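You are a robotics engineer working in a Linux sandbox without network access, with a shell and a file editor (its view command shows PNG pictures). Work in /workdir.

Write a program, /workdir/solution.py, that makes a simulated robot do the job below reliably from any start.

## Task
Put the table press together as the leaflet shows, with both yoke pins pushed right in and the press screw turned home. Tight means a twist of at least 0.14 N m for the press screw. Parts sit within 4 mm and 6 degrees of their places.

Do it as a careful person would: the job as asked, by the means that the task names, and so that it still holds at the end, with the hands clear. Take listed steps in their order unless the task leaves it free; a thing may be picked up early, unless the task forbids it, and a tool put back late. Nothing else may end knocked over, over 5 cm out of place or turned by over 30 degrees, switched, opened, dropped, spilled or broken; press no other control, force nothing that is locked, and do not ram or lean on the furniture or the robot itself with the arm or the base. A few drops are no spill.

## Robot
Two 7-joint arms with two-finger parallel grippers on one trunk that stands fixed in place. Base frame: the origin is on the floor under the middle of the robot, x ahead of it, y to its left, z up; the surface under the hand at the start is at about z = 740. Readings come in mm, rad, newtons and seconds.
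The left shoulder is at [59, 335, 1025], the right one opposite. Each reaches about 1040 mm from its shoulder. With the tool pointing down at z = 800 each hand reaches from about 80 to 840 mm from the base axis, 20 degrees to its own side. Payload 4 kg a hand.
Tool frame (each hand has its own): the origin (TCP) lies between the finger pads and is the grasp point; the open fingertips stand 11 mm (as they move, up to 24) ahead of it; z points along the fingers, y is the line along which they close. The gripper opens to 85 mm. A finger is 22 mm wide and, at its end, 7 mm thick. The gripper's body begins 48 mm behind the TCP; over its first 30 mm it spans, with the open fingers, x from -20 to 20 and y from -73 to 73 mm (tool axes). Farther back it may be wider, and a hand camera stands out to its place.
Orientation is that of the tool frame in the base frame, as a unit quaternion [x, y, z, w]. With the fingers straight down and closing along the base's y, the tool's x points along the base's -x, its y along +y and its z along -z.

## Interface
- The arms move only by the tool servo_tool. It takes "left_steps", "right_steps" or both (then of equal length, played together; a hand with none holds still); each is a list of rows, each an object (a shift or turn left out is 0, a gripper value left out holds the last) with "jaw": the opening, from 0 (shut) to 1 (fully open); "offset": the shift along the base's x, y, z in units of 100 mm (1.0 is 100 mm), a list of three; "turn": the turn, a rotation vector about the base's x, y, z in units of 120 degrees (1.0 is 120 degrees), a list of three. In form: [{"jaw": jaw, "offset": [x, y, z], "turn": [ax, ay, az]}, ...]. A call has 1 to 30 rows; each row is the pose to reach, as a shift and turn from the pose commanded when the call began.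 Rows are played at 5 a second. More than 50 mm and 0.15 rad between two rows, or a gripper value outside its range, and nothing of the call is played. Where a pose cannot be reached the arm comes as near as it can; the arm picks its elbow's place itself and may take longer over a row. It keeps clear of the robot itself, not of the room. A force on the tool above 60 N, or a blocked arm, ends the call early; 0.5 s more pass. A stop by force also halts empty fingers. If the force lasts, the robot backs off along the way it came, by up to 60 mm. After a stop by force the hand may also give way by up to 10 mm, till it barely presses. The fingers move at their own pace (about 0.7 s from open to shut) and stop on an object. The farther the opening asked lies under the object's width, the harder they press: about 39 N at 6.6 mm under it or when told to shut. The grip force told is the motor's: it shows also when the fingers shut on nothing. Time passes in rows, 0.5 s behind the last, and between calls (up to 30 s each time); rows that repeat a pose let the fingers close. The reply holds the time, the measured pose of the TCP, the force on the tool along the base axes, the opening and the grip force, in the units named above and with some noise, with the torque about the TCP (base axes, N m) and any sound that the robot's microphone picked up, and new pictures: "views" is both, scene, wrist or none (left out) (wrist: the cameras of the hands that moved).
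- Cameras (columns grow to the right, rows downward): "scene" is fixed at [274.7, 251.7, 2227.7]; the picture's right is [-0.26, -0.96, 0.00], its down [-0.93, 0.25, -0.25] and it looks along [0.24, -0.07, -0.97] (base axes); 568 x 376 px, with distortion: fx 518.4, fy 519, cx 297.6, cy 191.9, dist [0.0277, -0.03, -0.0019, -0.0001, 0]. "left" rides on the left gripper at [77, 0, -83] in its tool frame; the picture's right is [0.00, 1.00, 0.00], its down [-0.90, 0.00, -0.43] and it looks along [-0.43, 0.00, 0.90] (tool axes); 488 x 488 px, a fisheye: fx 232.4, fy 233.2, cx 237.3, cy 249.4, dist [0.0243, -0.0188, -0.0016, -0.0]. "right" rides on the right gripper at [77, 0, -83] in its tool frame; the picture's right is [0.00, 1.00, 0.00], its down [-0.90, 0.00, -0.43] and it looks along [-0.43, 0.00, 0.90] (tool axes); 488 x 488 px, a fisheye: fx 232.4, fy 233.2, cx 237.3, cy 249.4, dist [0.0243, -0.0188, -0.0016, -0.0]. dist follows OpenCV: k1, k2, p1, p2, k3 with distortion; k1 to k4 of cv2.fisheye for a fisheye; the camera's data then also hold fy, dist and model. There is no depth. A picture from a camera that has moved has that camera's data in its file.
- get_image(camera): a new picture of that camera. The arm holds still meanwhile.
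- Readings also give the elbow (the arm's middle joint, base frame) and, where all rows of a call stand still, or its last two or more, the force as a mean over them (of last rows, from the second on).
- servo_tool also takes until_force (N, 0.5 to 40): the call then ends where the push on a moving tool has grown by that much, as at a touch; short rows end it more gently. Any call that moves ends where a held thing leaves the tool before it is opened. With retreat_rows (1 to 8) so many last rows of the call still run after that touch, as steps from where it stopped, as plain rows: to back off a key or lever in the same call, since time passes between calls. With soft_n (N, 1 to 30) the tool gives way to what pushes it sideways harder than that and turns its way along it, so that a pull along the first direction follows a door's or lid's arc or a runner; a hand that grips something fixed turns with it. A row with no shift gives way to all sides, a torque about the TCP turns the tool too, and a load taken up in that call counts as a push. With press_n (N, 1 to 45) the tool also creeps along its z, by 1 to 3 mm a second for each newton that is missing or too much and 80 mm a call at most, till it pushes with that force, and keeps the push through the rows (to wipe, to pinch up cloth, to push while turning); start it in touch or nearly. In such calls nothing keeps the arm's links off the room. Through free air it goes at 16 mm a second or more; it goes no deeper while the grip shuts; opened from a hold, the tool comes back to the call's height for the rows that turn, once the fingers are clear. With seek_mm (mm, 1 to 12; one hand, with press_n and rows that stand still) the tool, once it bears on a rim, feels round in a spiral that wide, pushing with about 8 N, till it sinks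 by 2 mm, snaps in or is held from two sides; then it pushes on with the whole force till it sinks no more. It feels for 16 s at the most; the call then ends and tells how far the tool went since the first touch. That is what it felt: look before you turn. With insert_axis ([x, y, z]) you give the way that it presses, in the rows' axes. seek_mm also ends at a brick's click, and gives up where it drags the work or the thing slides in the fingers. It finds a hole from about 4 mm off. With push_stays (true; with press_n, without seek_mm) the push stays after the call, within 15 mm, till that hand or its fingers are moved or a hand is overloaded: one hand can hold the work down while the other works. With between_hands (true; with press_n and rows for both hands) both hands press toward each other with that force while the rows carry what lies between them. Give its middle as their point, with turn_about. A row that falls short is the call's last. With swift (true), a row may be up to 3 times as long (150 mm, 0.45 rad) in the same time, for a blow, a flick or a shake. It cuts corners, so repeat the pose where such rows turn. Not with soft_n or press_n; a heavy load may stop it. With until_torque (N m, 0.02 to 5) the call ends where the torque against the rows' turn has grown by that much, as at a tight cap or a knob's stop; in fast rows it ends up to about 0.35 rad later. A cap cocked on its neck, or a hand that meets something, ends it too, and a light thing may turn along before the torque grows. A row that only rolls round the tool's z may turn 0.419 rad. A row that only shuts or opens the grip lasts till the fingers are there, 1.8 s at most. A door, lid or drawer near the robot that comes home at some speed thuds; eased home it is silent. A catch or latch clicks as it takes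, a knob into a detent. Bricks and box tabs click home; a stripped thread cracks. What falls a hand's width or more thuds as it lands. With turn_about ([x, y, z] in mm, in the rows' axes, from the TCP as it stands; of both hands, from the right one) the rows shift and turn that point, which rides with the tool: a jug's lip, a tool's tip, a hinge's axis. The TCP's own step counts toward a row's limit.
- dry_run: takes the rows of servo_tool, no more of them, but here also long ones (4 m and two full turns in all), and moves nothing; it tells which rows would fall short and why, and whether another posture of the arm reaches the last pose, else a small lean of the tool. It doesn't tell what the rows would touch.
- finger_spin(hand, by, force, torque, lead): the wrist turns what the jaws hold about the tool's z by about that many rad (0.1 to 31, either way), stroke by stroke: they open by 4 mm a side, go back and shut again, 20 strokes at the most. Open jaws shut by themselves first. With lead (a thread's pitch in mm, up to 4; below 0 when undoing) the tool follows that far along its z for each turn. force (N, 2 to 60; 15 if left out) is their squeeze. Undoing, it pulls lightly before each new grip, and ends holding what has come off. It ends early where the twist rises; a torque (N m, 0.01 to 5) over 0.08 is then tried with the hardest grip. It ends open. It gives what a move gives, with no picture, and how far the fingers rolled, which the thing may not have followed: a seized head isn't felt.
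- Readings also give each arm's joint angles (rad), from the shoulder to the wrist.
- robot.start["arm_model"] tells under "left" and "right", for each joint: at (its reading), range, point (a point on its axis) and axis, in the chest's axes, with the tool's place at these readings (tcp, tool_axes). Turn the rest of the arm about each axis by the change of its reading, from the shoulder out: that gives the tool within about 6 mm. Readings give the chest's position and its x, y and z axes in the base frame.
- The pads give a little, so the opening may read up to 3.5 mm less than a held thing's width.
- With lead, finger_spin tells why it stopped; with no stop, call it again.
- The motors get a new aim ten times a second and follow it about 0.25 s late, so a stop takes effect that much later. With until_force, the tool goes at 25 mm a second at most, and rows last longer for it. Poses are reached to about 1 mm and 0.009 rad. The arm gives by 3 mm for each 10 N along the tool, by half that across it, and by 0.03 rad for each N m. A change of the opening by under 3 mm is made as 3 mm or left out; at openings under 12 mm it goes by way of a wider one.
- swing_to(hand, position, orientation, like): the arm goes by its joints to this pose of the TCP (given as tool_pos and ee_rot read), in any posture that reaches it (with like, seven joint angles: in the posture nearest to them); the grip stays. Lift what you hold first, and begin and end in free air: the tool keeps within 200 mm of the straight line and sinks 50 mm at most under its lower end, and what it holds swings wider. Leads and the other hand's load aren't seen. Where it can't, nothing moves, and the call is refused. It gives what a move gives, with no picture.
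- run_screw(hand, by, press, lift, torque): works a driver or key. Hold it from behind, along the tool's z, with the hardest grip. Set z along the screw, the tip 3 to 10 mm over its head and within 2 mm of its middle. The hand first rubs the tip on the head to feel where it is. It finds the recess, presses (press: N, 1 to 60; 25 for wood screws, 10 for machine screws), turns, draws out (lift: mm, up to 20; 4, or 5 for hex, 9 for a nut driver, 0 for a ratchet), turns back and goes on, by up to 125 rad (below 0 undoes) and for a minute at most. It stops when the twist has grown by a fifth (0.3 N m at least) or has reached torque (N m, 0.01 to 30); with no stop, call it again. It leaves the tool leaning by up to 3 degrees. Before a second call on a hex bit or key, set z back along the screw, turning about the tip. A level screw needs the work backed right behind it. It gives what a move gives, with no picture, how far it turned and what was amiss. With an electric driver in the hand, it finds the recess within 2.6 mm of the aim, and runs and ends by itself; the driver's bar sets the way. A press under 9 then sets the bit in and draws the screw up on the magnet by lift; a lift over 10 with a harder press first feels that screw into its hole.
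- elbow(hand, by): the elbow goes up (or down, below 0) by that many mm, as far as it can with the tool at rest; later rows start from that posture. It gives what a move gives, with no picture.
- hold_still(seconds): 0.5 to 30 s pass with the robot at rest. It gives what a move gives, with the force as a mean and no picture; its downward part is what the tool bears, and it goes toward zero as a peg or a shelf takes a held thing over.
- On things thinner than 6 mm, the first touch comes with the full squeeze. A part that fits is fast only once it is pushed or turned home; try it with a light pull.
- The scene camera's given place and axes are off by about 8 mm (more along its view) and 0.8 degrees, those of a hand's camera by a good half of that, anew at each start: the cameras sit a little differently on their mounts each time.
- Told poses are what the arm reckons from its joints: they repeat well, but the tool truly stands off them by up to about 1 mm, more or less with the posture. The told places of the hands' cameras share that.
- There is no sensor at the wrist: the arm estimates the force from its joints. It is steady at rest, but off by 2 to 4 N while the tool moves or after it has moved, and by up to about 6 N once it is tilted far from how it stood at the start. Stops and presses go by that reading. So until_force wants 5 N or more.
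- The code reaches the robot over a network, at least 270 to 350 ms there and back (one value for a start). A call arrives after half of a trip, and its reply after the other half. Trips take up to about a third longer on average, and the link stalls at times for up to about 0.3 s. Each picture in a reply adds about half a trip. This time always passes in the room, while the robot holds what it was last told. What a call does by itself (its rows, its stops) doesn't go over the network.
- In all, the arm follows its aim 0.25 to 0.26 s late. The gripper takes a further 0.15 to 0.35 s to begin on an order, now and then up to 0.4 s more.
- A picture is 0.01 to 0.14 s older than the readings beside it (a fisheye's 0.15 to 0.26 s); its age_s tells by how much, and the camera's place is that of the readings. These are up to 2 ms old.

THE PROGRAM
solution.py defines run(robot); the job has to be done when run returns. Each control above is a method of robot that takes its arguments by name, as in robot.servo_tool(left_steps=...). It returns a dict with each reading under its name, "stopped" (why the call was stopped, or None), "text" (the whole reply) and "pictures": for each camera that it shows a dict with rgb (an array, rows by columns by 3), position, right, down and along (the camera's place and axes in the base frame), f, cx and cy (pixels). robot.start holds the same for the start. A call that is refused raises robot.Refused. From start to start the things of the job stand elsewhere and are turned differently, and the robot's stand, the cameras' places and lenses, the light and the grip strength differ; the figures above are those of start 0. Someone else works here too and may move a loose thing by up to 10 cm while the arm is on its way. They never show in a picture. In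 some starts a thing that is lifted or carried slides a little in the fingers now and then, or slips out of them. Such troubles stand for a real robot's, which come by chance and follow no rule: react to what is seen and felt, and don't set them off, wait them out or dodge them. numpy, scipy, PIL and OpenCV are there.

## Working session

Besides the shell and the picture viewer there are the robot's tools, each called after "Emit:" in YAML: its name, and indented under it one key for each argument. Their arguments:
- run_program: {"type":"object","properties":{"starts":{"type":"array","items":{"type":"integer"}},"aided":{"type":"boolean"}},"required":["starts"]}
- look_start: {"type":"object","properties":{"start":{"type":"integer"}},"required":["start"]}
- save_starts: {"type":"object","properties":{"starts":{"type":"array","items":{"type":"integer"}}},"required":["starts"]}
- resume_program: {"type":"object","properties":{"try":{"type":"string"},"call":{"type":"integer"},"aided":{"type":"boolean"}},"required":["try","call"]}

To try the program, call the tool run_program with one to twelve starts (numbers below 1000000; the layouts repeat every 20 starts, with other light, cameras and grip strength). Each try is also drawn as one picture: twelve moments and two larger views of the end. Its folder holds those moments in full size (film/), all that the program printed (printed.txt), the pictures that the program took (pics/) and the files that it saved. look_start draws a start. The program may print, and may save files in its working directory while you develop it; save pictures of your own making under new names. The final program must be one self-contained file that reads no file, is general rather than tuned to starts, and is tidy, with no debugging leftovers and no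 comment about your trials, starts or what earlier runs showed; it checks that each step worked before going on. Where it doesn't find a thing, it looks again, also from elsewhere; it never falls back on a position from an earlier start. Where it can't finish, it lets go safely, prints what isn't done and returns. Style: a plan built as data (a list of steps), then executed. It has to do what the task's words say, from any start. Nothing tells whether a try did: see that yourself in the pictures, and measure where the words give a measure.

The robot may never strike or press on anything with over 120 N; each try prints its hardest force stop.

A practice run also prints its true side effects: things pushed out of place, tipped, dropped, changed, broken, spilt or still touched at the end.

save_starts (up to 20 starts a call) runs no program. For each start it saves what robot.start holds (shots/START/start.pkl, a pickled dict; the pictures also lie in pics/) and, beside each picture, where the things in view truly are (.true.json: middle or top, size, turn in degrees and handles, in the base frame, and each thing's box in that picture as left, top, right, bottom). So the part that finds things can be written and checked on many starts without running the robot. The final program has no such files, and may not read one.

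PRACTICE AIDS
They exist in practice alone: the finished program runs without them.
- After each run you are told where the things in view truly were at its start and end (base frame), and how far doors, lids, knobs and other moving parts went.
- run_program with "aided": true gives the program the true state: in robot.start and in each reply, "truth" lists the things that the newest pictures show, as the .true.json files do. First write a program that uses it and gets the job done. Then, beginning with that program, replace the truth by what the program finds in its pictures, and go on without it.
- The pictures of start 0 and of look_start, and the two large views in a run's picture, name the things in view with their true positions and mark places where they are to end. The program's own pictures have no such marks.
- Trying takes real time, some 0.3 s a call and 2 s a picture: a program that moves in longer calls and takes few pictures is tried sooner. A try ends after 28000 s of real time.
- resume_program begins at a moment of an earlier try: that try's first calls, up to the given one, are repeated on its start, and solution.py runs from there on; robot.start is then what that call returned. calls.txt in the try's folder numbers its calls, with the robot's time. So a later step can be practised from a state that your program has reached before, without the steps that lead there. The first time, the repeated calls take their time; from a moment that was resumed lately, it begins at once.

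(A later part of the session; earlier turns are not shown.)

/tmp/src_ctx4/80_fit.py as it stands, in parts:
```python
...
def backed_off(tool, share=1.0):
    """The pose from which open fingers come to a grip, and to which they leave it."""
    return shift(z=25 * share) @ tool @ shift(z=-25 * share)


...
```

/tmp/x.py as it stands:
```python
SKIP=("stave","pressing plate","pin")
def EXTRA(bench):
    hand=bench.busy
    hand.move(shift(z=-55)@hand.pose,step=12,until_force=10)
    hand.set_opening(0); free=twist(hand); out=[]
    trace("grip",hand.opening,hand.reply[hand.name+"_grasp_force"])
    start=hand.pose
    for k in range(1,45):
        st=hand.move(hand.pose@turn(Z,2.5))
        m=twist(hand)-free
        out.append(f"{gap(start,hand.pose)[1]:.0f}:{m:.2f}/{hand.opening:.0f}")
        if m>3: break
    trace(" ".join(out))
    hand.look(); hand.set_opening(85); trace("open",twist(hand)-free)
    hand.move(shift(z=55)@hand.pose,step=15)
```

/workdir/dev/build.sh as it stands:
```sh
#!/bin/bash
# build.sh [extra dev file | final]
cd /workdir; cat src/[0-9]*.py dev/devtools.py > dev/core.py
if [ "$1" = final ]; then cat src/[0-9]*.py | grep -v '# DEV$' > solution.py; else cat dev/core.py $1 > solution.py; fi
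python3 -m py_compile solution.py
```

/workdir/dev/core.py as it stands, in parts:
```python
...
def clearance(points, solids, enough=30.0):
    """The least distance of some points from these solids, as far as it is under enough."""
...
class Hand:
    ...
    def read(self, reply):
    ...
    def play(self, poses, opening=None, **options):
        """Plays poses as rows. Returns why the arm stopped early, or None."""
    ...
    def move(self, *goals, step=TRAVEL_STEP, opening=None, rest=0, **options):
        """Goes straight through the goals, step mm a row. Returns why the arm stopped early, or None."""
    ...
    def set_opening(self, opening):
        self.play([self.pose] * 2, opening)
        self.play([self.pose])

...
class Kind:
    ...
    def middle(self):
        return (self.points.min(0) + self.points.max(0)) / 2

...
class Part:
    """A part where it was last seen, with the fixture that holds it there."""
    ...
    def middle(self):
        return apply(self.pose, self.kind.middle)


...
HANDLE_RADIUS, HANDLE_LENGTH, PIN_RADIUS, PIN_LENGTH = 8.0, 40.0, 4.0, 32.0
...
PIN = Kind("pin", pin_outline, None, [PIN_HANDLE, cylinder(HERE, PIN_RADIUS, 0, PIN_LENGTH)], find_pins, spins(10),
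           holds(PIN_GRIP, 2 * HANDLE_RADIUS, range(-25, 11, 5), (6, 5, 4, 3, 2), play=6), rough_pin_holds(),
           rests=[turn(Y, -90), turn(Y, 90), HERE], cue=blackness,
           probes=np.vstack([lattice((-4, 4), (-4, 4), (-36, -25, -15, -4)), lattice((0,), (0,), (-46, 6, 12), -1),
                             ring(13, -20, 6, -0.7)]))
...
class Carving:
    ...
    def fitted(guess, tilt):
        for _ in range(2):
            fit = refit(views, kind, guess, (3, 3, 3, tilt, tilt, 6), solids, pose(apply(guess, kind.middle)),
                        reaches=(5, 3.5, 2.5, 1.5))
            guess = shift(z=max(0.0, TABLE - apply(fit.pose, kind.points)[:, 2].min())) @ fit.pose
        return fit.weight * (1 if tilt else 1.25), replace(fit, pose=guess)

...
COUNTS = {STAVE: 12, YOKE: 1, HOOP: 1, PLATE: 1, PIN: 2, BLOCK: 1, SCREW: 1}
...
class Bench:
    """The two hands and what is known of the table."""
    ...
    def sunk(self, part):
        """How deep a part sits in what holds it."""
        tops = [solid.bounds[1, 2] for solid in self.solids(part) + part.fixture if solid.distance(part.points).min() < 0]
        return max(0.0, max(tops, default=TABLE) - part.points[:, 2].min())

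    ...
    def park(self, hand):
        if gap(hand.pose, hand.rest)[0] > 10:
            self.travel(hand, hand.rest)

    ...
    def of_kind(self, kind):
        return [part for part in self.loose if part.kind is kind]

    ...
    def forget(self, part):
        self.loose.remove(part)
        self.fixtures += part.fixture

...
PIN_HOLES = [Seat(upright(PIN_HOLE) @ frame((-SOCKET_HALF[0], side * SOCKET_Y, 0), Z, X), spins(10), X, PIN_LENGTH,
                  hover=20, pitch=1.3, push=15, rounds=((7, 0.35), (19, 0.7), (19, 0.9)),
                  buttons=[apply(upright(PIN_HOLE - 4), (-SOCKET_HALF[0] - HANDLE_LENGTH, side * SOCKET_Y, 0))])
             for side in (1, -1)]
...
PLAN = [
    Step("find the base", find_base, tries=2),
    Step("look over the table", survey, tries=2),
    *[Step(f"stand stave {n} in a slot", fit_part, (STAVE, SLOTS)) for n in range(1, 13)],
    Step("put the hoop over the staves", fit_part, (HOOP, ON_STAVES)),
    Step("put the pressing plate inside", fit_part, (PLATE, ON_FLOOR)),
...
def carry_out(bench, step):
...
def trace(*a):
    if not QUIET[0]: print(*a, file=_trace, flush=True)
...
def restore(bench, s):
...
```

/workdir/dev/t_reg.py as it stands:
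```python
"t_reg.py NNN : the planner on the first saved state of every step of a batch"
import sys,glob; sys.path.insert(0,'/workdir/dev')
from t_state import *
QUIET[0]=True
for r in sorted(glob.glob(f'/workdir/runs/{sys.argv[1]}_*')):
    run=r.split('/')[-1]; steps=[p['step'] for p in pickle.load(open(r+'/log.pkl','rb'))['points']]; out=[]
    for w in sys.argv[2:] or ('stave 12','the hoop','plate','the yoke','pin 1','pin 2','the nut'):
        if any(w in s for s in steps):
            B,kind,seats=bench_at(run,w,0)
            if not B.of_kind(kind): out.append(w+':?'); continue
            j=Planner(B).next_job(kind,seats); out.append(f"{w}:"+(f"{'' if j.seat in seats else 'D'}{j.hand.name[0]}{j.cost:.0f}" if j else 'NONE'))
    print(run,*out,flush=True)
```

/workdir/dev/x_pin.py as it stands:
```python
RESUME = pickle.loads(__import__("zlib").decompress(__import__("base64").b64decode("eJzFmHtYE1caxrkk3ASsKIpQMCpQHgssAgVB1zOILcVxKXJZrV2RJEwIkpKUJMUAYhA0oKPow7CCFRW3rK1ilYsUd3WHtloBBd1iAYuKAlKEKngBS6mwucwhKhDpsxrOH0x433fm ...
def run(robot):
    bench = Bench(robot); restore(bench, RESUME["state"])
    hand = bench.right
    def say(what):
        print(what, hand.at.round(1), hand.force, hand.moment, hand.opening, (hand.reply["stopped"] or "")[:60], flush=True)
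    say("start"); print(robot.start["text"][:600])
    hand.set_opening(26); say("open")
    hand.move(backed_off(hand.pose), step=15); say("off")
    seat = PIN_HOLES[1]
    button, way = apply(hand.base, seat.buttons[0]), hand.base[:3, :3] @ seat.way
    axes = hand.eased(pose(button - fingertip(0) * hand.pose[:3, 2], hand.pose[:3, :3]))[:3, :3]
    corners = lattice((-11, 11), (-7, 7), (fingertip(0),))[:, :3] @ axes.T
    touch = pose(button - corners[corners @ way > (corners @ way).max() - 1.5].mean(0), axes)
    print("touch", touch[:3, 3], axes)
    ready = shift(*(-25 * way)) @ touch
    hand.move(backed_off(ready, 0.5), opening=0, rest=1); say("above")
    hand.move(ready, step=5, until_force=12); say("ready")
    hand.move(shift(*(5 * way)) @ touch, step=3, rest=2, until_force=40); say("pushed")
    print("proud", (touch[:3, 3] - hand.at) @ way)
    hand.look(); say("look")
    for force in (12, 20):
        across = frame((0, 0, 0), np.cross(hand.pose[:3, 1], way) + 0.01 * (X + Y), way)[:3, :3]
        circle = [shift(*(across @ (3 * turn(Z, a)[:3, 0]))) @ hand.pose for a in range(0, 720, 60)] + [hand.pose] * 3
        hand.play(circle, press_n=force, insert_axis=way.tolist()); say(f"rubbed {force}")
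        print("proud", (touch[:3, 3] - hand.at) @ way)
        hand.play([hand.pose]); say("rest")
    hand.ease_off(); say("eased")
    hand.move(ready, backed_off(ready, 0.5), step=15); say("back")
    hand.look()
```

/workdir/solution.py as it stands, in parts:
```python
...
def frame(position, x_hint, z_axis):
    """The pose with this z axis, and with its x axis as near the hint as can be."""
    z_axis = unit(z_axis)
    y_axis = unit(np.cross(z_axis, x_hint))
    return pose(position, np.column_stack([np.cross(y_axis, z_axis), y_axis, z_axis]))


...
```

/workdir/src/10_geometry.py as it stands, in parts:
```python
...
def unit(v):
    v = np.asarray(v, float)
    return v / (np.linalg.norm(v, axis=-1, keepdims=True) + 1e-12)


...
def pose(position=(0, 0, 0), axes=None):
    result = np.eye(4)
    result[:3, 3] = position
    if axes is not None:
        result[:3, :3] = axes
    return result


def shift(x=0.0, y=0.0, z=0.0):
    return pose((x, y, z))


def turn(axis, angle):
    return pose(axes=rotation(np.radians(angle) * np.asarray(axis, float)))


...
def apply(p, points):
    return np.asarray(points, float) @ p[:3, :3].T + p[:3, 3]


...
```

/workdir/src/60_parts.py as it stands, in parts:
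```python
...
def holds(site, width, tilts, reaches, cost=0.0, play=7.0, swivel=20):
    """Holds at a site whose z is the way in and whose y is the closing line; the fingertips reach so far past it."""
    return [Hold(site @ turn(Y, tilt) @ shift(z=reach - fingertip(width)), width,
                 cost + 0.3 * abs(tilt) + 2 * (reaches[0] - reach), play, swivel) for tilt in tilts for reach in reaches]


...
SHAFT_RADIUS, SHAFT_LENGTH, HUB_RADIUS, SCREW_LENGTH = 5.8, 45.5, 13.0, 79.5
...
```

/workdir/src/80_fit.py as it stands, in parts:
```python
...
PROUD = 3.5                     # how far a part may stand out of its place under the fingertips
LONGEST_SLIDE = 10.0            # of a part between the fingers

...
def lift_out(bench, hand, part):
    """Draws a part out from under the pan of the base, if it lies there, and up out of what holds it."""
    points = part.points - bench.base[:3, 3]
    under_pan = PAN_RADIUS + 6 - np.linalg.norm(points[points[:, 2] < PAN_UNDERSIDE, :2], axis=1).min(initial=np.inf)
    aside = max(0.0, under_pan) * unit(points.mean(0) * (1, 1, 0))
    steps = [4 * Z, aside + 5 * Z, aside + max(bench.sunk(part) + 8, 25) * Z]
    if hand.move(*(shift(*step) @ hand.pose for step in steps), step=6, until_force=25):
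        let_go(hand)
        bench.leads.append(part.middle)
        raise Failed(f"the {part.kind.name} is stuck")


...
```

```bash
cd /workdir && grep -n "def sunk" -A12 src/70_bench.py; grep -n "def clearance" -A8 src/25_solids.py; grep -n "def turn" -A6 src/10_geometry.py; grep -n "def apply" -A6 src/10_geometry.py; sed -n 1,34p src/50_base.py; grep -n "press(" src/*.py
```

```text
39:    def sunk(self, part):
40-        """How deep a part sits in what holds it."""
41-        tops = [solid.bounds[1, 2] for solid in self.solids(part) + part.fixture if solid.distance(part.points).min() < 0]
42-        return max(0.0, max(tops, default=TABLE) - part.points[:, 2].min())
43-
44-    def travel(self, hand, goal, opening=None):
45-        """A part is carried low; an empty hand keeps above things that may have been moved."""
46-        hand.travel(goal, self.hurdles() + [TABLE_TOP if hand.load else LOW_THINGS], opening)
47-
48-    def park(self, hand):
49-        if gap(hand.pose, hand.rest)[0] > 10:
50-            self.travel(hand, hand.rest)
51-
85:def clearance(points, solids, enough=30.0):
86-    """The least distance of some points from these solids, as far as it is under enough."""
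87-    least = enough
88-    if solids:
89-        lows, highs = np.array([solid.bounds for solid in solids]).transpose(1, 0, 2) + [[[-enough]], [[enough]]]
90-        points = points[points[:, 2] < highs[:, 2].max()]
91-        near = (highs > points.min(0, initial=np.inf)).all(1) & (lows < points.max(0, initial=-np.inf)).all(1)
92-        for k in np.flatnonzero(near):
93-            least = solids[k].distance(points[((points > lows[k]) & (points < highs[k])).all(1)]).min(initial=least)
65:def turn(axis, angle):
66-    return pose(axes=rotation(np.radians(angle) * np.asarray(axis, float)))
67-
68-
69-def flat(x, y, z, yaw=0.0):
70-    """An upright pose."""
71-    return shift(x, y, z) @ turn(Z, yaw)
85:def apply(p, points):
86-    return np.asarray(points, float) @ p[:3, :3].T + p[:3, 3]
87-
88-
89-def nudged(p, step):
90-    """The pose shifted by step[:3] and turned by step[3:], both in its own axes."""
91-    return p @ pose(step[:3], rotation(np.radians(step[3:])))


# ---------------------------------------------------------------- the press base

FLOOR_TOP = TABLE + 66.6        # the slotted floor of the press
SOCKET_TOP = TABLE + 61.6
SOCKET_Y = 116.0
SOCKET_HALF = (12.6, 16.6)
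SLOT_RADIUS = 64.0
WORK_AREA = ((220.0, 960.0), (-560.0, 800.0))


def floor_outline():
    """Slots, grooves and socket mouths. The base's frame lies on its floor, x away from the spout."""
    slot = [straight_edge((69.9, -13.4, 0), (69.9, 13.4, 0), X, trim=2.5),
            round_edge(57.8, 0, np.linspace(-10, 10, 5)), round_edge(74.3, 0, np.linspace(-10, 10, 3))]
    for s in (1, -1):
        slot += [straight_edge((58, s * 13.4, 0), (69.9, s * 13.4, 0), s * Y, 3.0, 2.5),
                 straight_edge((12, s * 2.05, 0), (54, s * 2.05, 0), s * Y, 10.0, 5.0)]
    mouth = rectangle_edges(6.6, 10.6, SOCKET_TOP - FLOOR_TOP, inward=1.0, spacing=3.0)
    return np.vstack([moved(turn(Z, 30 * k), np.vstack(slot)) for k in range(12)] +
                     [moved(shift(y=s * SOCKET_Y), mouth) for s in (1, -1)])


FLOOR_OUTLINE = floor_outline()
PAN_RADIUS, PAN_UNDERSIDE, BELOW_FLOOR = 92.0, -38.0, TABLE - FLOOR_TOP
BASE_SOLIDS = [cylinder(HERE, PAN_RADIUS, PAN_UNDERSIDE, -7), cylinder(HERE, 77, PAN_UNDERSIDE, 0),
               cylinder(HERE, 50, BELOW_FLOOR, 0), box(shift(x=-100), 16, 12, PAN_UNDERSIDE - 6, -9),
               box(HERE, 50, 140, BELOW_FLOOR, BELOW_FLOOR + 9),
               *[box(shift(y=side * SOCKET_Y), *SOCKET_HALF, BELOW_FLOOR, SOCKET_TOP - FLOOR_TOP) for side in (1, -1)]]


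def spot_base(views):
    """The rough middle of the round red floor."""
src/80_fit.py:199:def press(hand, button, way):
src/80_fit.py:219:        proud = press(hand, apply(hand.base, button), hand.base[:3, :3] @ seat.way)
src/85_screw.py:89:    proud = press(hand, top, -Z)
```

```bash
cd /workdir && cat src/85_screw.py; sed -n 1,38p src/70_bench.py
```

```text
# ---------------------------------------------------------------- turning the screw

NUT_TOP = TABLE + 207.0
SCREW_TOP = NUT_TOP + SCREW_LENGTH - SHAFT_LENGTH       # once it is home
THREAD_LENGTH = 9.0
TIGHT = 0.3                     # N m, twice what is asked for


def look_for_screw(bench):
    """Looks closely at the screw, which is hard to tell from afar."""
    bench.search(SCREW)
    TAG[0] = "around screw"  # DEV
    screw = bench.of_kind(SCREW)[0]
    bench.look_around(screw.middle, [BLOCK, SCREW] if bench.missing(BLOCK) or screw.pose[2, 2] > 0.9 else [SCREW])
    bench.search(SCREW)


def twist(hand):
    hand.call("hold_still", seconds=1.0)
    return hand.moment[2]


def spin(hand, centre, angle, step=ROW_TURN - 0.5, **options):
    """Turns the upright hand about a point, clockwise as seen from above."""
    yaw = yaw_and_lean(hand.pose)[0]
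    angles = np.linspace(0, angle, int(np.ceil(abs(angle) / step)) + 1)[1:]
    return hand.play([tool_pose(centre, yaw - a) for a in angles], **options)


def grip_hub(hand, centre):
    """Shuts the fingers on the hub, with the tommy bar between them."""
    for _ in range(3):
        hand.set_opening(0)
        if abs(hand.opening - 2 * HUB_RADIUS) < 3:
            return
        trace("  grip", hand.opening)  # DEV
        hand.set_opening(FULL_OPENING)
        spin(hand, centre, -70 if hand.side * hand.joints[6] > -0.7 else 70)
    raise Failed("the fingers find no hold on the screw")


def tighten(hand, centre):
    """Turns on slowly till the twist is high, and lets go. Returns the twist that the screw bore."""
    if twist(hand) < 2 * TIGHT:
        if not spin(hand, centre, 50, 2, until_torque=TIGHT + 0.2):
            trace("    tighten free")  # DEV
            return 0.0
        spin(hand, centre, 2, 1)
    borne = twist(hand)
    hand.set_opening(FULL_OPENING)
    free = twist(hand)
    trace(f"    tighten {where(hand.pose)} {borne:.2f} open {free:.2f}")  # DEV
    return borne - free


def turn_till_tight(hand, centre):
    """Turns the screw by its hub, a quarter turn at a time. Returns whether it came tight."""
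    for _ in range(45):
        if hand.side * hand.joints[6] > 0.4:
            hand.set_opening(FULL_OPENING)
            spin(hand, centre, -180)
        if hand.opening > 3 * HUB_RADIUS:
            grip_hub(hand, centre)
        stopped = spin(hand, (*centre[:2], hand.at[2]), 90, press_n=6, until_torque=TIGHT)
        trace(f"  stroke {hand.opening} {where(hand.pose)} now {hand.moment[2]:.2f}", hand.force, hand.joints[6], str(stopped)[:20])  # DEV
        if (stopped or hand.opening > 2 * HUB_RADIUS + 2) and tighten(hand, (*centre[:2], hand.at[2])) > TIGHT:
            return True
    return False


def turn_home(bench):
    """Turns the screw till it is tight, and feels that its hub is down on the nut."""
    screw = bench.fitted[-1]
    hand = bench.use(bench.nearer(screw.middle))
    top = np.array([*hand.base[:2, 3], SCREW_TOP])
    wound_back = heading(hand.outward(top)) + hand.side * 165 + 45
    TAG[0] = "turn"  # DEV
    bench.travel(hand, tool_pose(top + 60 * Z, wound_back + wrap(heading(screw.pose[:3, 0]) - wound_back, 180)), FULL_OPENING)
    try:
        hand.move(shift(z=-56) @ hand.pose, step=12, until_force=10)
        tight = turn_till_tight(hand, top + 4 * Z)
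    finally:
        hand.set_opening(FULL_OPENING)
        hand.move(raised(hand.pose, SCREW_TOP + 65), step=15)
    if not tight:
        raise Failed("the screw does not come tight")
    proud = press(hand, top, -Z)
    if abs(proud) > PROUD:
        raise Failed(f"the screw is felt {proud:.1f} mm off its place")


# ---------------------------------------------------------------- the bench

COUNTS = {STAVE: 12, YOKE: 1, HOOP: 1, PLATE: 1, PIN: 2, BLOCK: 1, SCREW: 1}
TABLE_AROUND_BASE = ((-185.0, 400.0), (-570.0, 590.0))
OFF_TABLE = [box(shift(*middle), 1000, 1000, BELOW_FLOOR - 1, BELOW_FLOOR) for middle in ((-1185, 0), (0, -1600), (0, 1600))]
LOW_THINGS = box(flat(600, 100, TABLE), 2000, 2000, 0, PLATE_HEIGHT)
UNSEEN = box(flat(600, 100, TABLE), 2000, 2000, 0, YOKE_STAND_TOP - TABLE)
LEAFLET = [box(shift(500, 300), 190, 330, BELOW_FLOOR, 90), box(shift(500, 300), 100, 330, BELOW_FLOOR, 200)]
TOURS = [[(-40, 230, 90), (220, 170, 90), (220, 440, 90), (-40, 440, 90)],
         [(60, 460, 150), (280, 330, 150), (250, 60, 150), (40, 200, 150), (-80, 100, 30)]]
CLOSE_LOOKS = [(0, 190, 0), (0, 200, 25), (90, 180, 0), (180, 190, 0), (135, 230, 0), (45, 230, 0)]    # yaw, distance, tilt


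class Bench:
    """The two hands and what is known of the table."""

    def __init__(self, robot):
        self.robot = robot
        self.hands = self.left, self.right = Hand(robot, "left"), Hand(robot, "right")
        self.base, self.press = None, []
        self.loose, self.fitted, self.fixtures = [], [], []
        self.filled = set()
        self.leads = []         # places near which a missing part may lie
        self.phantoms = []      # what looked like parts, but could not be felt
        self.tried = []         # each hand with the poses in which it has taken or put a part
        self.busy, self.yoke_seen = self.right, False

    def solids(self, without=None):
        """All that is known to stand on the table."""
        parts = [part for part in self.loose + self.fitted if part is not without]
        return self.press + self.fixtures + [solid for part in parts for solid in part.solids + part.fixture]

    def hurdles(self):
        """What the hands keep clear of. Until the tall yoke is found, it may stand anywhere."""
        return self.solids() + ([] if self.yoke_seen else [UNSEEN])
```

```bash
cd /workdir && python3 - <<'E'
p='src/80_fit.py'; s=open(p).read()
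s=s.replace('''LONGEST_SLIDE = 10.0 ''','''CAUGHT = 15.0                   # a part that stands out less than this is in its seat, but caught on an edge
LONGEST_SLIDE = 10.0 ''')
s=s.replace('''    """Draws a part out from under the pan of the base, if it lies there, and up out of what holds it."""''',
'''    """Draws a part out from under the pan of the base, if it lies there, and out of what holds it."""''')
s=s.replace('''aside + max(bench.sunk(part) + 8, 25) * Z]
''','''aside + max(bench.sunk(part) + 8, 25) * Z]
    if part.kind is PIN and clearance(part.points, bench.press) < -6:
        steps = [-(PIN_LENGTH + 8) * part.pose[:3, 2]]
''')
s=s.replace('''def press(hand, button, way):''','''def wiggle(hand, way):
    """Rubs round in a small circle while pushing, which frees a part that has caught on an edge."""
    aside = 3 * unit(np.cross(way, Y))
    circle = [shift(*apply(turn(way, angle), aside)) @ hand.pose for angle in range(0, 720, 60)]
    hand.play(circle + [hand.pose] * 3, press_n=12, insert_axis=way.tolist())


def press(hand, button, way):''')
s=s.replace('''step=3, rest=2, until_force=40)
''','''step=3, rest=2, until_force=40)
    if PROUD < (touch[:3, 3] - hand.at) @ way < CAUGHT:
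        trace("  WIGGLE", (touch[:3, 3] - hand.at) @ way)  # DEV
        wiggle(hand, way)
''')
open(p,'w').write(s)
E
grep -n "def unit" -A4 src/10_geometry.py
cat /tmp/emb.py > dev/x_pin.py; cat >> dev/x_pin.py <<'E'


def run(robot):
    global _trace
    _trace = __import__("sys").stdout
    bench = Bench(robot); restore(bench, RESUME["state"])
    hand = bench.right
    hand.set_opening(26)
    hand.move(backed_off(hand.pose), step=15)
    pin = min(bench.of_kind(PIN), key=lambda p: p.middle[1]); bench.forget(pin)
    if MODE == "rub":
        seat = PIN_HOLES[1]
        print(press(hand, apply(hand.base, seat.buttons[0]), hand.base[:3, :3] @ seat.way))
        bench.fitted.append(Part(PIN, hand.base @ seat.home)); bench.filled.add(seat)
        steps = PLAN[-4:-3]
    else:
        bench.leads.append(np.array([469., 4, 786]))
        other = bench.of_kind(PIN)[0]; bench.forget(other); bench.fixtures += other.solids
        COUNTS[PIN] = 1
        steps = PLAN[-5:-4]
    for step in steps:
        print(carry_out(bench, step))
    for hand in bench.hands: bench.park(hand)
E
(cat dev/x_pin.py; echo 'MODE="rub"') > /tmp/x.py; dev/build.sh /tmp/x.py
```

```text
32:def unit(v):
33-    v = np.asarray(v, float)
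34-    return v / (np.linalg.norm(v, axis=-1, keepdims=True) + 1e-12)
35-
36-
```

Emit:
resume_program:
  try: "035_start176"
  call: 389

```text
start 176: the program ran to its end; ended at 1012 s after 35 calls; force stops 0; side effects: none; picture: runs/038_start176/film.png
truly, at the start (base frame, mm): oak stave middle [372.0, 328.0, 796.0], turned -95.0 degrees; oak stave middle [414.0, 325.0, 796.0], turned -95.0 degrees; oak stave middle [455.0, 321.0, 796.0], turned -95.0 degrees; oak stave middle [497.0, 318.0, 796.0], turned -95.0 degrees; oak stave middle [539.0, 314.0, 796.0], turned -95.0 degrees; oak stave middle [581.0, 311.0, 796.0], turned -95.0 degrees; oak stave middle [451.0, -95.0, 796.0], turned -70.0 degrees; oak stave middle [490.0, -80.0, 796.0], turned -70.0 degrees; oak stave middle [529.0, -66.0, 796.0], turned -70.0 degrees; oak stave middle [569.0, -51.0, 796.0], turned -70.0 degrees; oak stave middle [608.0, -37.0, 796.0], turned -70.0 degrees; oak stave middle [648.0, -23.0, 796.0], turned -70.0 degrees; yoke pin middle [444.0, -177.0, 758.0], turned -107.0 degrees; yoke pin middle [431.0, -219.0, 758.0], turned -107.0 degrees; top hoop middle [453.0, 580.0, 749.0], turned 9.0 degrees; pressing plate middle [626.0, 450.0, 787.0], turned -104.0 degrees
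truly, at the end (base frame, mm): oak stave middle [522.0, 176.0, 835.0], turned -30.0 degrees; oak stave middle [490.0, 56.0, 835.0], turned 0.0 degrees; oak stave middle [545.0, 88.0, 835.0], turned 60.0 degrees; oak stave middle [490.0, 184.0, 835.0], turned 0.0 degrees; oak stave middle [458.0, 65.0, 835.0], turned -30.0 degrees; oak stave middle [458.0, 176.0, 835.0], turned 30.0 degrees; oak stave middle [426.0, 120.0, 835.0], turned 91.0 degrees; oak stave middle [435.0, 88.0, 835.0], turned -60.0 degrees; oak stave middle [435.0, 152.0, 835.0], turned 60.0 degrees; oak stave middle [554.0, 120.0, 835.0], turned 90.0 degrees; yoke pin middle [473.0, 235.0, 786.0], turned -90.0 degrees; yoke pin middle [473.0, 4.0, 786.0], turned -89.0 degrees; top hoop middle [490.0, 120.0, 879.0], turned 9.0 degrees; pressing plate middle [490.0, 120.0, 854.0], turned 163.0 degrees; press yoke middle [490.0, 120.0, 858.0], turned 90.0 degrees; press screw middle [731.0, -253.0, 753.0], turned 78.0 degrees
  WIGGLE 9.176368703942366
  press -1.2 [-10.9  -0.2   1. ]
-1.224163814108053
STEP push pin 2 right in 939 call 0
JOB pin left cost 80 2 w 16.0 take [ 424. -171.  777.] yaw -19 lean [0. 0.] put [455. 246. 803.] yaw -0 lean [ -0. -30.]
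  pre #0 0.64 67 [ 0.  -1.5  0.5] [2.3 0.  0. ]
  at [ 0.68 -0.57  0.72] [ 0.8  0.9 -0.1]
  hover [ 0.5  3.4 -0.4] 33.0 16.0 [-0.92  1.02 -1.15  2.15  0.77  0.57  2.51]
  held #1 0.57 39 [-1.6 -0.2  3.4] [ 0.1 -2.1  0. ]
  peck [0. 0.] 2.2
  peck [-0.65 -1.13] 1.1
  peck [ 0.65 -1.13] 8.1 then 33.1/32.0 [-4.   3.7 -0.9] [-1.26  0.41  0.99]
  press 0.2 [-8.7  5.7 -0.5]
True
```

```bash
cd /workdir && (cat dev/x_pin.py; echo 'MODE="draw"') > /tmp/x.py; dev/build.sh /tmp/x.py
```

```text
(no output)
```

Emit:
resume_program:
  try: "035_start176"
  call: 389

```text
start 176: the program ran to its end; ended at 1368 s after 176 calls; force stops 0; side effects: none; picture: runs/039_start176/film.png
truly, at the start (base frame, mm): oak stave middle [372.0, 328.0, 796.0], turned -95.0 degrees; oak stave middle [414.0, 325.0, 796.0], turned -95.0 degrees; oak stave middle [455.0, 321.0, 796.0], turned -95.0 degrees; oak stave middle [497.0, 318.0, 796.0], turned -95.0 degrees; oak stave middle [539.0, 314.0, 796.0], turned -95.0 degrees; oak stave middle [581.0, 311.0, 796.0], turned -95.0 degrees; oak stave middle [451.0, -95.0, 796.0], turned -70.0 degrees; oak stave middle [490.0, -80.0, 796.0], turned -70.0 degrees; oak stave middle [529.0, -66.0, 796.0], turned -70.0 degrees; oak stave middle [569.0, -51.0, 796.0], turned -70.0 degrees; oak stave middle [608.0, -37.0, 796.0], turned -70.0 degrees; oak stave middle [648.0, -23.0, 796.0], turned -70.0 degrees; yoke pin middle [444.0, -177.0, 758.0], turned -107.0 degrees; yoke pin middle [431.0, -219.0, 758.0], turned -107.0 degrees; top hoop middle [453.0, 580.0, 749.0], turned 9.0 degrees; pressing plate middle [626.0, 450.0, 787.0], turned -104.0 degrees
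truly, at the end (base frame, mm): oak stave middle [522.0, 64.0, 835.0], turned -150.0 degrees; oak stave middle [490.0, 56.0, 835.0], turned 0.0 degrees; oak stave middle [490.0, 184.0, 835.0], turned 0.0 degrees; oak stave middle [458.0, 65.0, 835.0], turned -30.0 degrees; oak stave middle [458.0, 176.0, 835.0], turned 30.0 degrees; oak stave middle [426.0, 120.0, 835.0], turned 91.0 degrees; oak stave middle [435.0, 88.0, 835.0], turned -60.0 degrees; oak stave middle [435.0, 152.0, 835.0], turned 60.0 degrees; yoke pin middle [443.0, -177.0, 758.0], turned -107.0 degrees; yoke pin middle [473.0, 5.0, 786.0], turned -93.0 degrees; top hoop middle [490.0, 120.0, 879.0], turned 9.0 degrees; pressing plate middle [490.0, 120.0, 854.0], turned 163.0 degrees; press yoke middle [492.0, 120.0, 859.0], turned 90.0 degrees; press screw middle [731.0, -253.0, 753.0], turned 78.0 degrees; yoke stand middle [518.0, -328.0, 755.0], turned -5.0 degrees; slotted block middle [475.0, 320.0, 752.0], turned -95.0 degrees
 pin 1 right in 927 call 0
     stray pin 0.81/175 [461.   4. 783.] 0.81/175 [461.   4. 783.] 0.79/171 [461.   4. 783.]
     stray pin 0.84/192 [461.   4. 783.] 0.84/192 [461.   4. 783.] 0.83/192 [461.   4. 783.]
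  stray found pin [461.   4. 783.] [ 1. -0. -0.]
JOB pin right cost 59 2 w 16.0 take [443.  -2. 802.] yaw -0 lean [ 0. 20.] put [453.  -3. 804.] yaw -0 lean [ 0. 20.]
  pre #8 0.88 60 [-0.2 -0.6 -1.2] [ 1.4 -0.5 -0. ]
  at [-0.16  0.02 -0.35] [ 0.2  0.7 -0.4]
  hover [-2.1 -0.4 -0.5] 33.2 15.5 [ 0.07  0.78 -0.75  1.96  0.59  0.4   2.01]
  held #9 0.56 33 [-12.5  -0.   -2. ] [  0.4 -23.4   0.1]
  peck [0. 0.] 8.4 then 19.0/32.0 [ 0.2  2.2 -0.5] [ -5.17   0.22 -13.33]
  press -4.6 [-1.6  0.4 -0.7]
push pin 1 right in: the pin is felt -4.6 mm off its place
TROUBLE push pin 1 right in the pin is felt -4.6 mm off its place
STEP push pin 1 right in 1048 call 0
     stray pin 0.78/206 [414.  10. 748.] 0.78/206 [414.  10. 748.] 0.79/200 [414.  10. 748.]
     stray pin 0.66/237 [415.  10. 748.] 0.66/237 [415.  10. 748.] 0.66/238 [415.  10. 748.]
  stray found pin [415.  10. 748.] [1.   0.03 0.  ]
JOB pin left cost 54 4 w 16.0 take [397.  10. 768.] yaw 2 lean [ 0. -0.] put [455.  -6. 804.] yaw -0 lean [ 0. 30.]
  pre #18 0.63 59 [-0.   0.1  0.7] [-0.1 -0.  -0. ]
  at [0.44 0.48 0.2 ] [-0.1  1.6 -0.1]
  hover [ 0.8 -1.3  1.8] 33.1 15.5 [ 0.71  1.05 -0.53  1.23  0.67  1.51  1.79]
  held #19 0.50 35 [-0.9  0.4  0.9] [-0.2 -1.1 -0. ]
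  peck [0. 0.] 2.0
  peck [-0.65 -1.13] 1.7
  peck [ 0.65 -1.13] 1.9
  peck [1.3 0. ] 2.0
  peck [0.65 1.13] 2.0
  peck [-0.65  1.13] 1.8
  peck [-1.3  0. ] 2.2
  hover [0.8 1.1 0.9] 32.7 15.5 [ 0.72  1.03 -0.5   1.26  0.67  1.48  1.78]
  held #20 0.60 43 [-0.2  0.1  0.9] [-0.1 -0.7 -0. ]
  peck [0. 0.] 2.2
  peck [-0.65 -1.13] 1.8
  peck [ 0.65 -1.13] 1.9
  peck [1.3 0. ] 2.2
  peck [0.65 1.13] 1.9
  peck [-0.65  1.13] 1.9
  peck [-1.3  0. ] 2.0
  peck [-1.95 -1.13] 2.0
  peck [ 0.   -2.25] 1.9
  peck [ 1.95 -1.13] 2.2
  peck [1.95 1.13] 2.1
  peck [0.   2.25] 2.1
  peck [-1.95  1.13] 2.0
  peck [-1.3  -2.25] 2.1
  peck [ 1.3  -2.25] 1.9
  peck [2.6 0. ] 2.5
  peck [1.3  2.25] 2.2
  peck [-1.3   2.25] 2.0
  peck [-2.6  0. ] 2.0
  hover [ 2.5 -1.2  1.8] 33.0 15.5 [ 0.74  1.02 -0.48  1.26  0.66  1.48  1.79]
  held #21 0.59 41 [-0.5  0.1  2.1] [-0.1  6.8  0. ]
  peck [0. 0.] 3.3
  peck [-0.65 -1.13] 3.3
  peck [ 0.65 -1.13] 3.2
  peck [1.3 0. ] 9.8 then 35.4/32.0 [-3.6  0.1 -2.8] [-2.78 -0.3   2.82]
  press 0.5 [-5.8  0.4  3.2]
True
```

```bash
cd /workdir && dev/build.sh final && cp solution.py bak/solution_040.py && cp -r src bak/src_040 && wc -l solution.py && grep -nE "trace\(|TAG\[|DEV|note\(|CALLS|checkpoint|where\(hand|open\(|pickle|truth" solution.py; awk 'length>130' solution.py | wc -l; python3 -m pyflakes solution.py 2>&1 | head; sed -n 1,40p solution.py; (OMP_NUM_THREADS=1 timeout 500 python3 dev/t_reg.py 025 2>&1 | tail -15)
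```

```text
2410 solution.py
1
python3.13: No module named pyflakes
"""Puts the table press together: staves, hoop, plate, yoke, pins and screw.

Lengths are in mm and angles in degrees unless a name says otherwise.
A pose is a 4 x 4 matrix in the robot's base frame.
"""
import functools
import itertools
from dataclasses import dataclass, field, replace
from typing import Callable

import cv2
import numpy as np
from scipy.ndimage import map_coordinates
from scipy.optimize import least_squares, linear_sum_assignment
from scipy.spatial.transform import Rotation


class Failed(Exception):
    """A step did not work."""


class Slipped(Failed):
    """The part has left the fingers."""


# ---------------------------------------------------------------- geometry

X, Y, Z = np.eye(3)
HERE = np.eye(4)


def unit(v):
    v = np.asarray(v, float)
    return v / (np.linalg.norm(v, axis=-1, keepdims=True) + 1e-12)


def length(v):
    return float(np.linalg.norm(v))


025_start100 stave 12:r28 the hoop:l28
025_start101 stave 12:r28 the hoop:l26
025_start102 stave 12:r26 the hoop:l23 plate:l26 the yoke:r24 pin 1:l58 pin 2:l63 the nut:r27
025_start103 stave 12:r48 the hoop:l28
025_start104 stave 12:r28 the hoop:l27
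025_start105 stave 12:r27 the hoop:l28
025_start106 stave 12:r29
025_start107 stave 12:r44 the hoop:l29
025_start108 stave 12:r28 the hoop:l26
025_start109 stave 12:r26 the hoop:l25
025_start110 stave 12:r28 the hoop:l25
025_start111 stave 12:l29 the hoop:l25 plate:l27 the yoke:r29 pin 1:r51 pin 2:l76 the nut:r128
```

```bash
cd /workdir && awk 'length>130{print FILENAME": "FNR": "$0}' solution.py; python3 - <<'E'
import ast,re
s=open('/workdir/solution.py').read(); t=ast.parse(s)
names=set()
for n in ast.walk(t):
    if isinstance(n,(ast.FunctionDef,ast.ClassDef)): names.add(n.name)
for n in t.body:
    if isinstance(n,ast.Assign):
        for x in ast.walk(n.targets[0]):
            if isinstance(x,ast.Name): names.add(x.id)
    if isinstance(n,(ast.Import,ast.ImportFrom)):
        for a in n.names: names.add(a.asname or a.name)
print([n for n in sorted(names) if len(re.findall(r'\b'+re.escape(n)+r'\b',s))<2])
E
grep -n "#" solution.py | grep -v "# ----" | cut -c1-170 | head -90
```

```text
solution.py: 1420:             found += holds(turn(Z, roll) @ frame(30 * Z, camera * Z, -Y), 2 * SHAFT_RADIUS, (-45, -15, 0, 15, 45), (10, 6, 3), 60, 6)
[]
127:OTHER_ARM = 230.0               # how far the wrist keeps from the other shoulder
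128:MAST, MAST_ROOM = np.array([-60.0, 0.0]), 130.0     # the post between the arms, and how far wrist and elbow keep from it
514:# An outline is an array with a row for each edge point: the point, the edge's direction,
515:# and the direction in which the part's own colour lies.
643:    share: float        # of the outline's points in view, those that were found in their place
644:    count: int          # how many these are
645:    crisp: float        # the same share, with faint edges counting less
683:SWING_FLOOR = TABLE + 320.0     # over all that stands on the table, with room for a swing to sink
719:        self.base = None        # the press base, as this arm and its camera reckon
720:        self.load = None        # what it holds
927:FLOOR_TOP = TABLE + 66.6        # the slotted floor of the press
1023:    play: float = 7.0           # room on each side between the open fingers and the part
1024:    swivel: int = 20            # up to which angle the camera can tell how the part has turned between the fingers
1041:    outline: Callable           # its edges as seen from an eye
1042:    tint: Callable              # how much a colour is the part's own
1044:    find: Callable              # the parts that pictures show, as they are laid out, in an area of the table
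1045:    alike: list = field(default_factory=lambda: [HERE])     # the turns that leave it as it was
1046:    holds: list = field(default_factory=list)               # those that are fit for putting it in
1047:    rough_holds: list = field(default_factory=list)         # those that only serve to set it down elsewhere
1048:    rests: list = field(default_factory=list)               # the turns in which it may lie; it is set down in the first
1049:    cue: Callable = None                                    # what gives it away in a picture
1050:    probes: np.ndarray = None                               # points where the cue shows (+1) or does not (-1)
1051:    swivel: float = 2.0                                     # how far it usually turns between the fingers
1052:    leeway: float = 3.0                                     # how far it usually is from where it was found
1296:    shaft = shaft.repeat(np.where(shaft[:, 2] > PIN_LENGTH - 0.1, 3, 1), axis=0)        # the tip matters most
1560:CLOSE_LOOKS = [(0, 190, 0), (0, 200, 25), (90, 180, 0), (180, 190, 0), (135, 230, 0), (45, 230, 0)]    # yaw, distance, tilt
1572:        self.leads = []         # places near which a missing part may lie
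1573:        self.phantoms = []      # what looked like parts, but could not be felt
1574:        self.tried = []         # each hand with the poses in which it has taken or put a part
1736:        # Pictures from well aside tell the camera's roll from the base's turn.
1763:SPARE_TABLE = ((-90.0, 230.0), (-480.0, 480.0))     # about the base
1771:    turns: list                 # the turns of the part that suit as well
1772:    way: np.ndarray             # the direction in which it goes in
1773:    depth: float = 0.0          # from the mouth to home
1774:    hover: float = 35.0         # how far before the mouth it is brought
1775:    pitch: float = 1.5          # between the places that are tried at the mouth
1776:    stretch: float = 1.0        # how much farther these reach along the finger pads than across them
1777:    rounds: tuple = ((7, 0.0), (19, 0.7), (19, 0.9))    # how many are tried, after a look at the load with how much doubt
1778:    push: float = 10.0          # N
1779:    buttons: tuple = ()         # where a fingertip meets the part once it is right in
1792:    take: np.ndarray            # the part's turn for picking it up, among its like ones
1793:    put: np.ndarray             # and for putting it in
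1971:                # Round parts follow the finger best along their length.
1998:FEELING_STEP = 2.2              # mm a row
1999:PROUD = 3.5                     # how far a part may stand out of its place under the fingertips
2000:CAUGHT = 15.0                   # a part that stands out less than this is in its seat, but caught on an edge
2001:LONGEST_SLIDE = 10.0            # of a part between the fingers
2008:    held: np.ndarray            # its pose in the tool frame
2011:    origin: Part                # as it was picked up
2247:SCREW_TOP = NUT_TOP + SCREW_LENGTH - SHAFT_LENGTH       # once it is home
2249:TIGHT = 0.3                     # N m, twice what is asked for
```

```bash
cd /workdir && python3 - <<'E'
p='src/60_parts.py'; s=open(p).read()
old="""            found += holds(turn(Z, roll) @ frame(30 * Z, camera * Z, -Y), 2 * SHAFT_RADIUS, (-45, -15, 0, 15, 45), (10, 6, 3), 60, 6)"""
new="""            found += holds(turn(Z, roll) @ frame(30 * Z, camera * Z, -Y), 2 * SHAFT_RADIUS, (-45, -15, 0, 15, 45),
                           (10, 6, 3), 60, 6)"""
assert old in s
open(p,'w').write(s.replace(old,new))
E
dev/build.sh final && cp solution.py bak/solution_040.py && cp src/* bak/src_040/ && awk 'length>130' solution.py | wc -l && python3 -c "import solution; print(len(solution.PLAN))"
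```

```text
0
22
```

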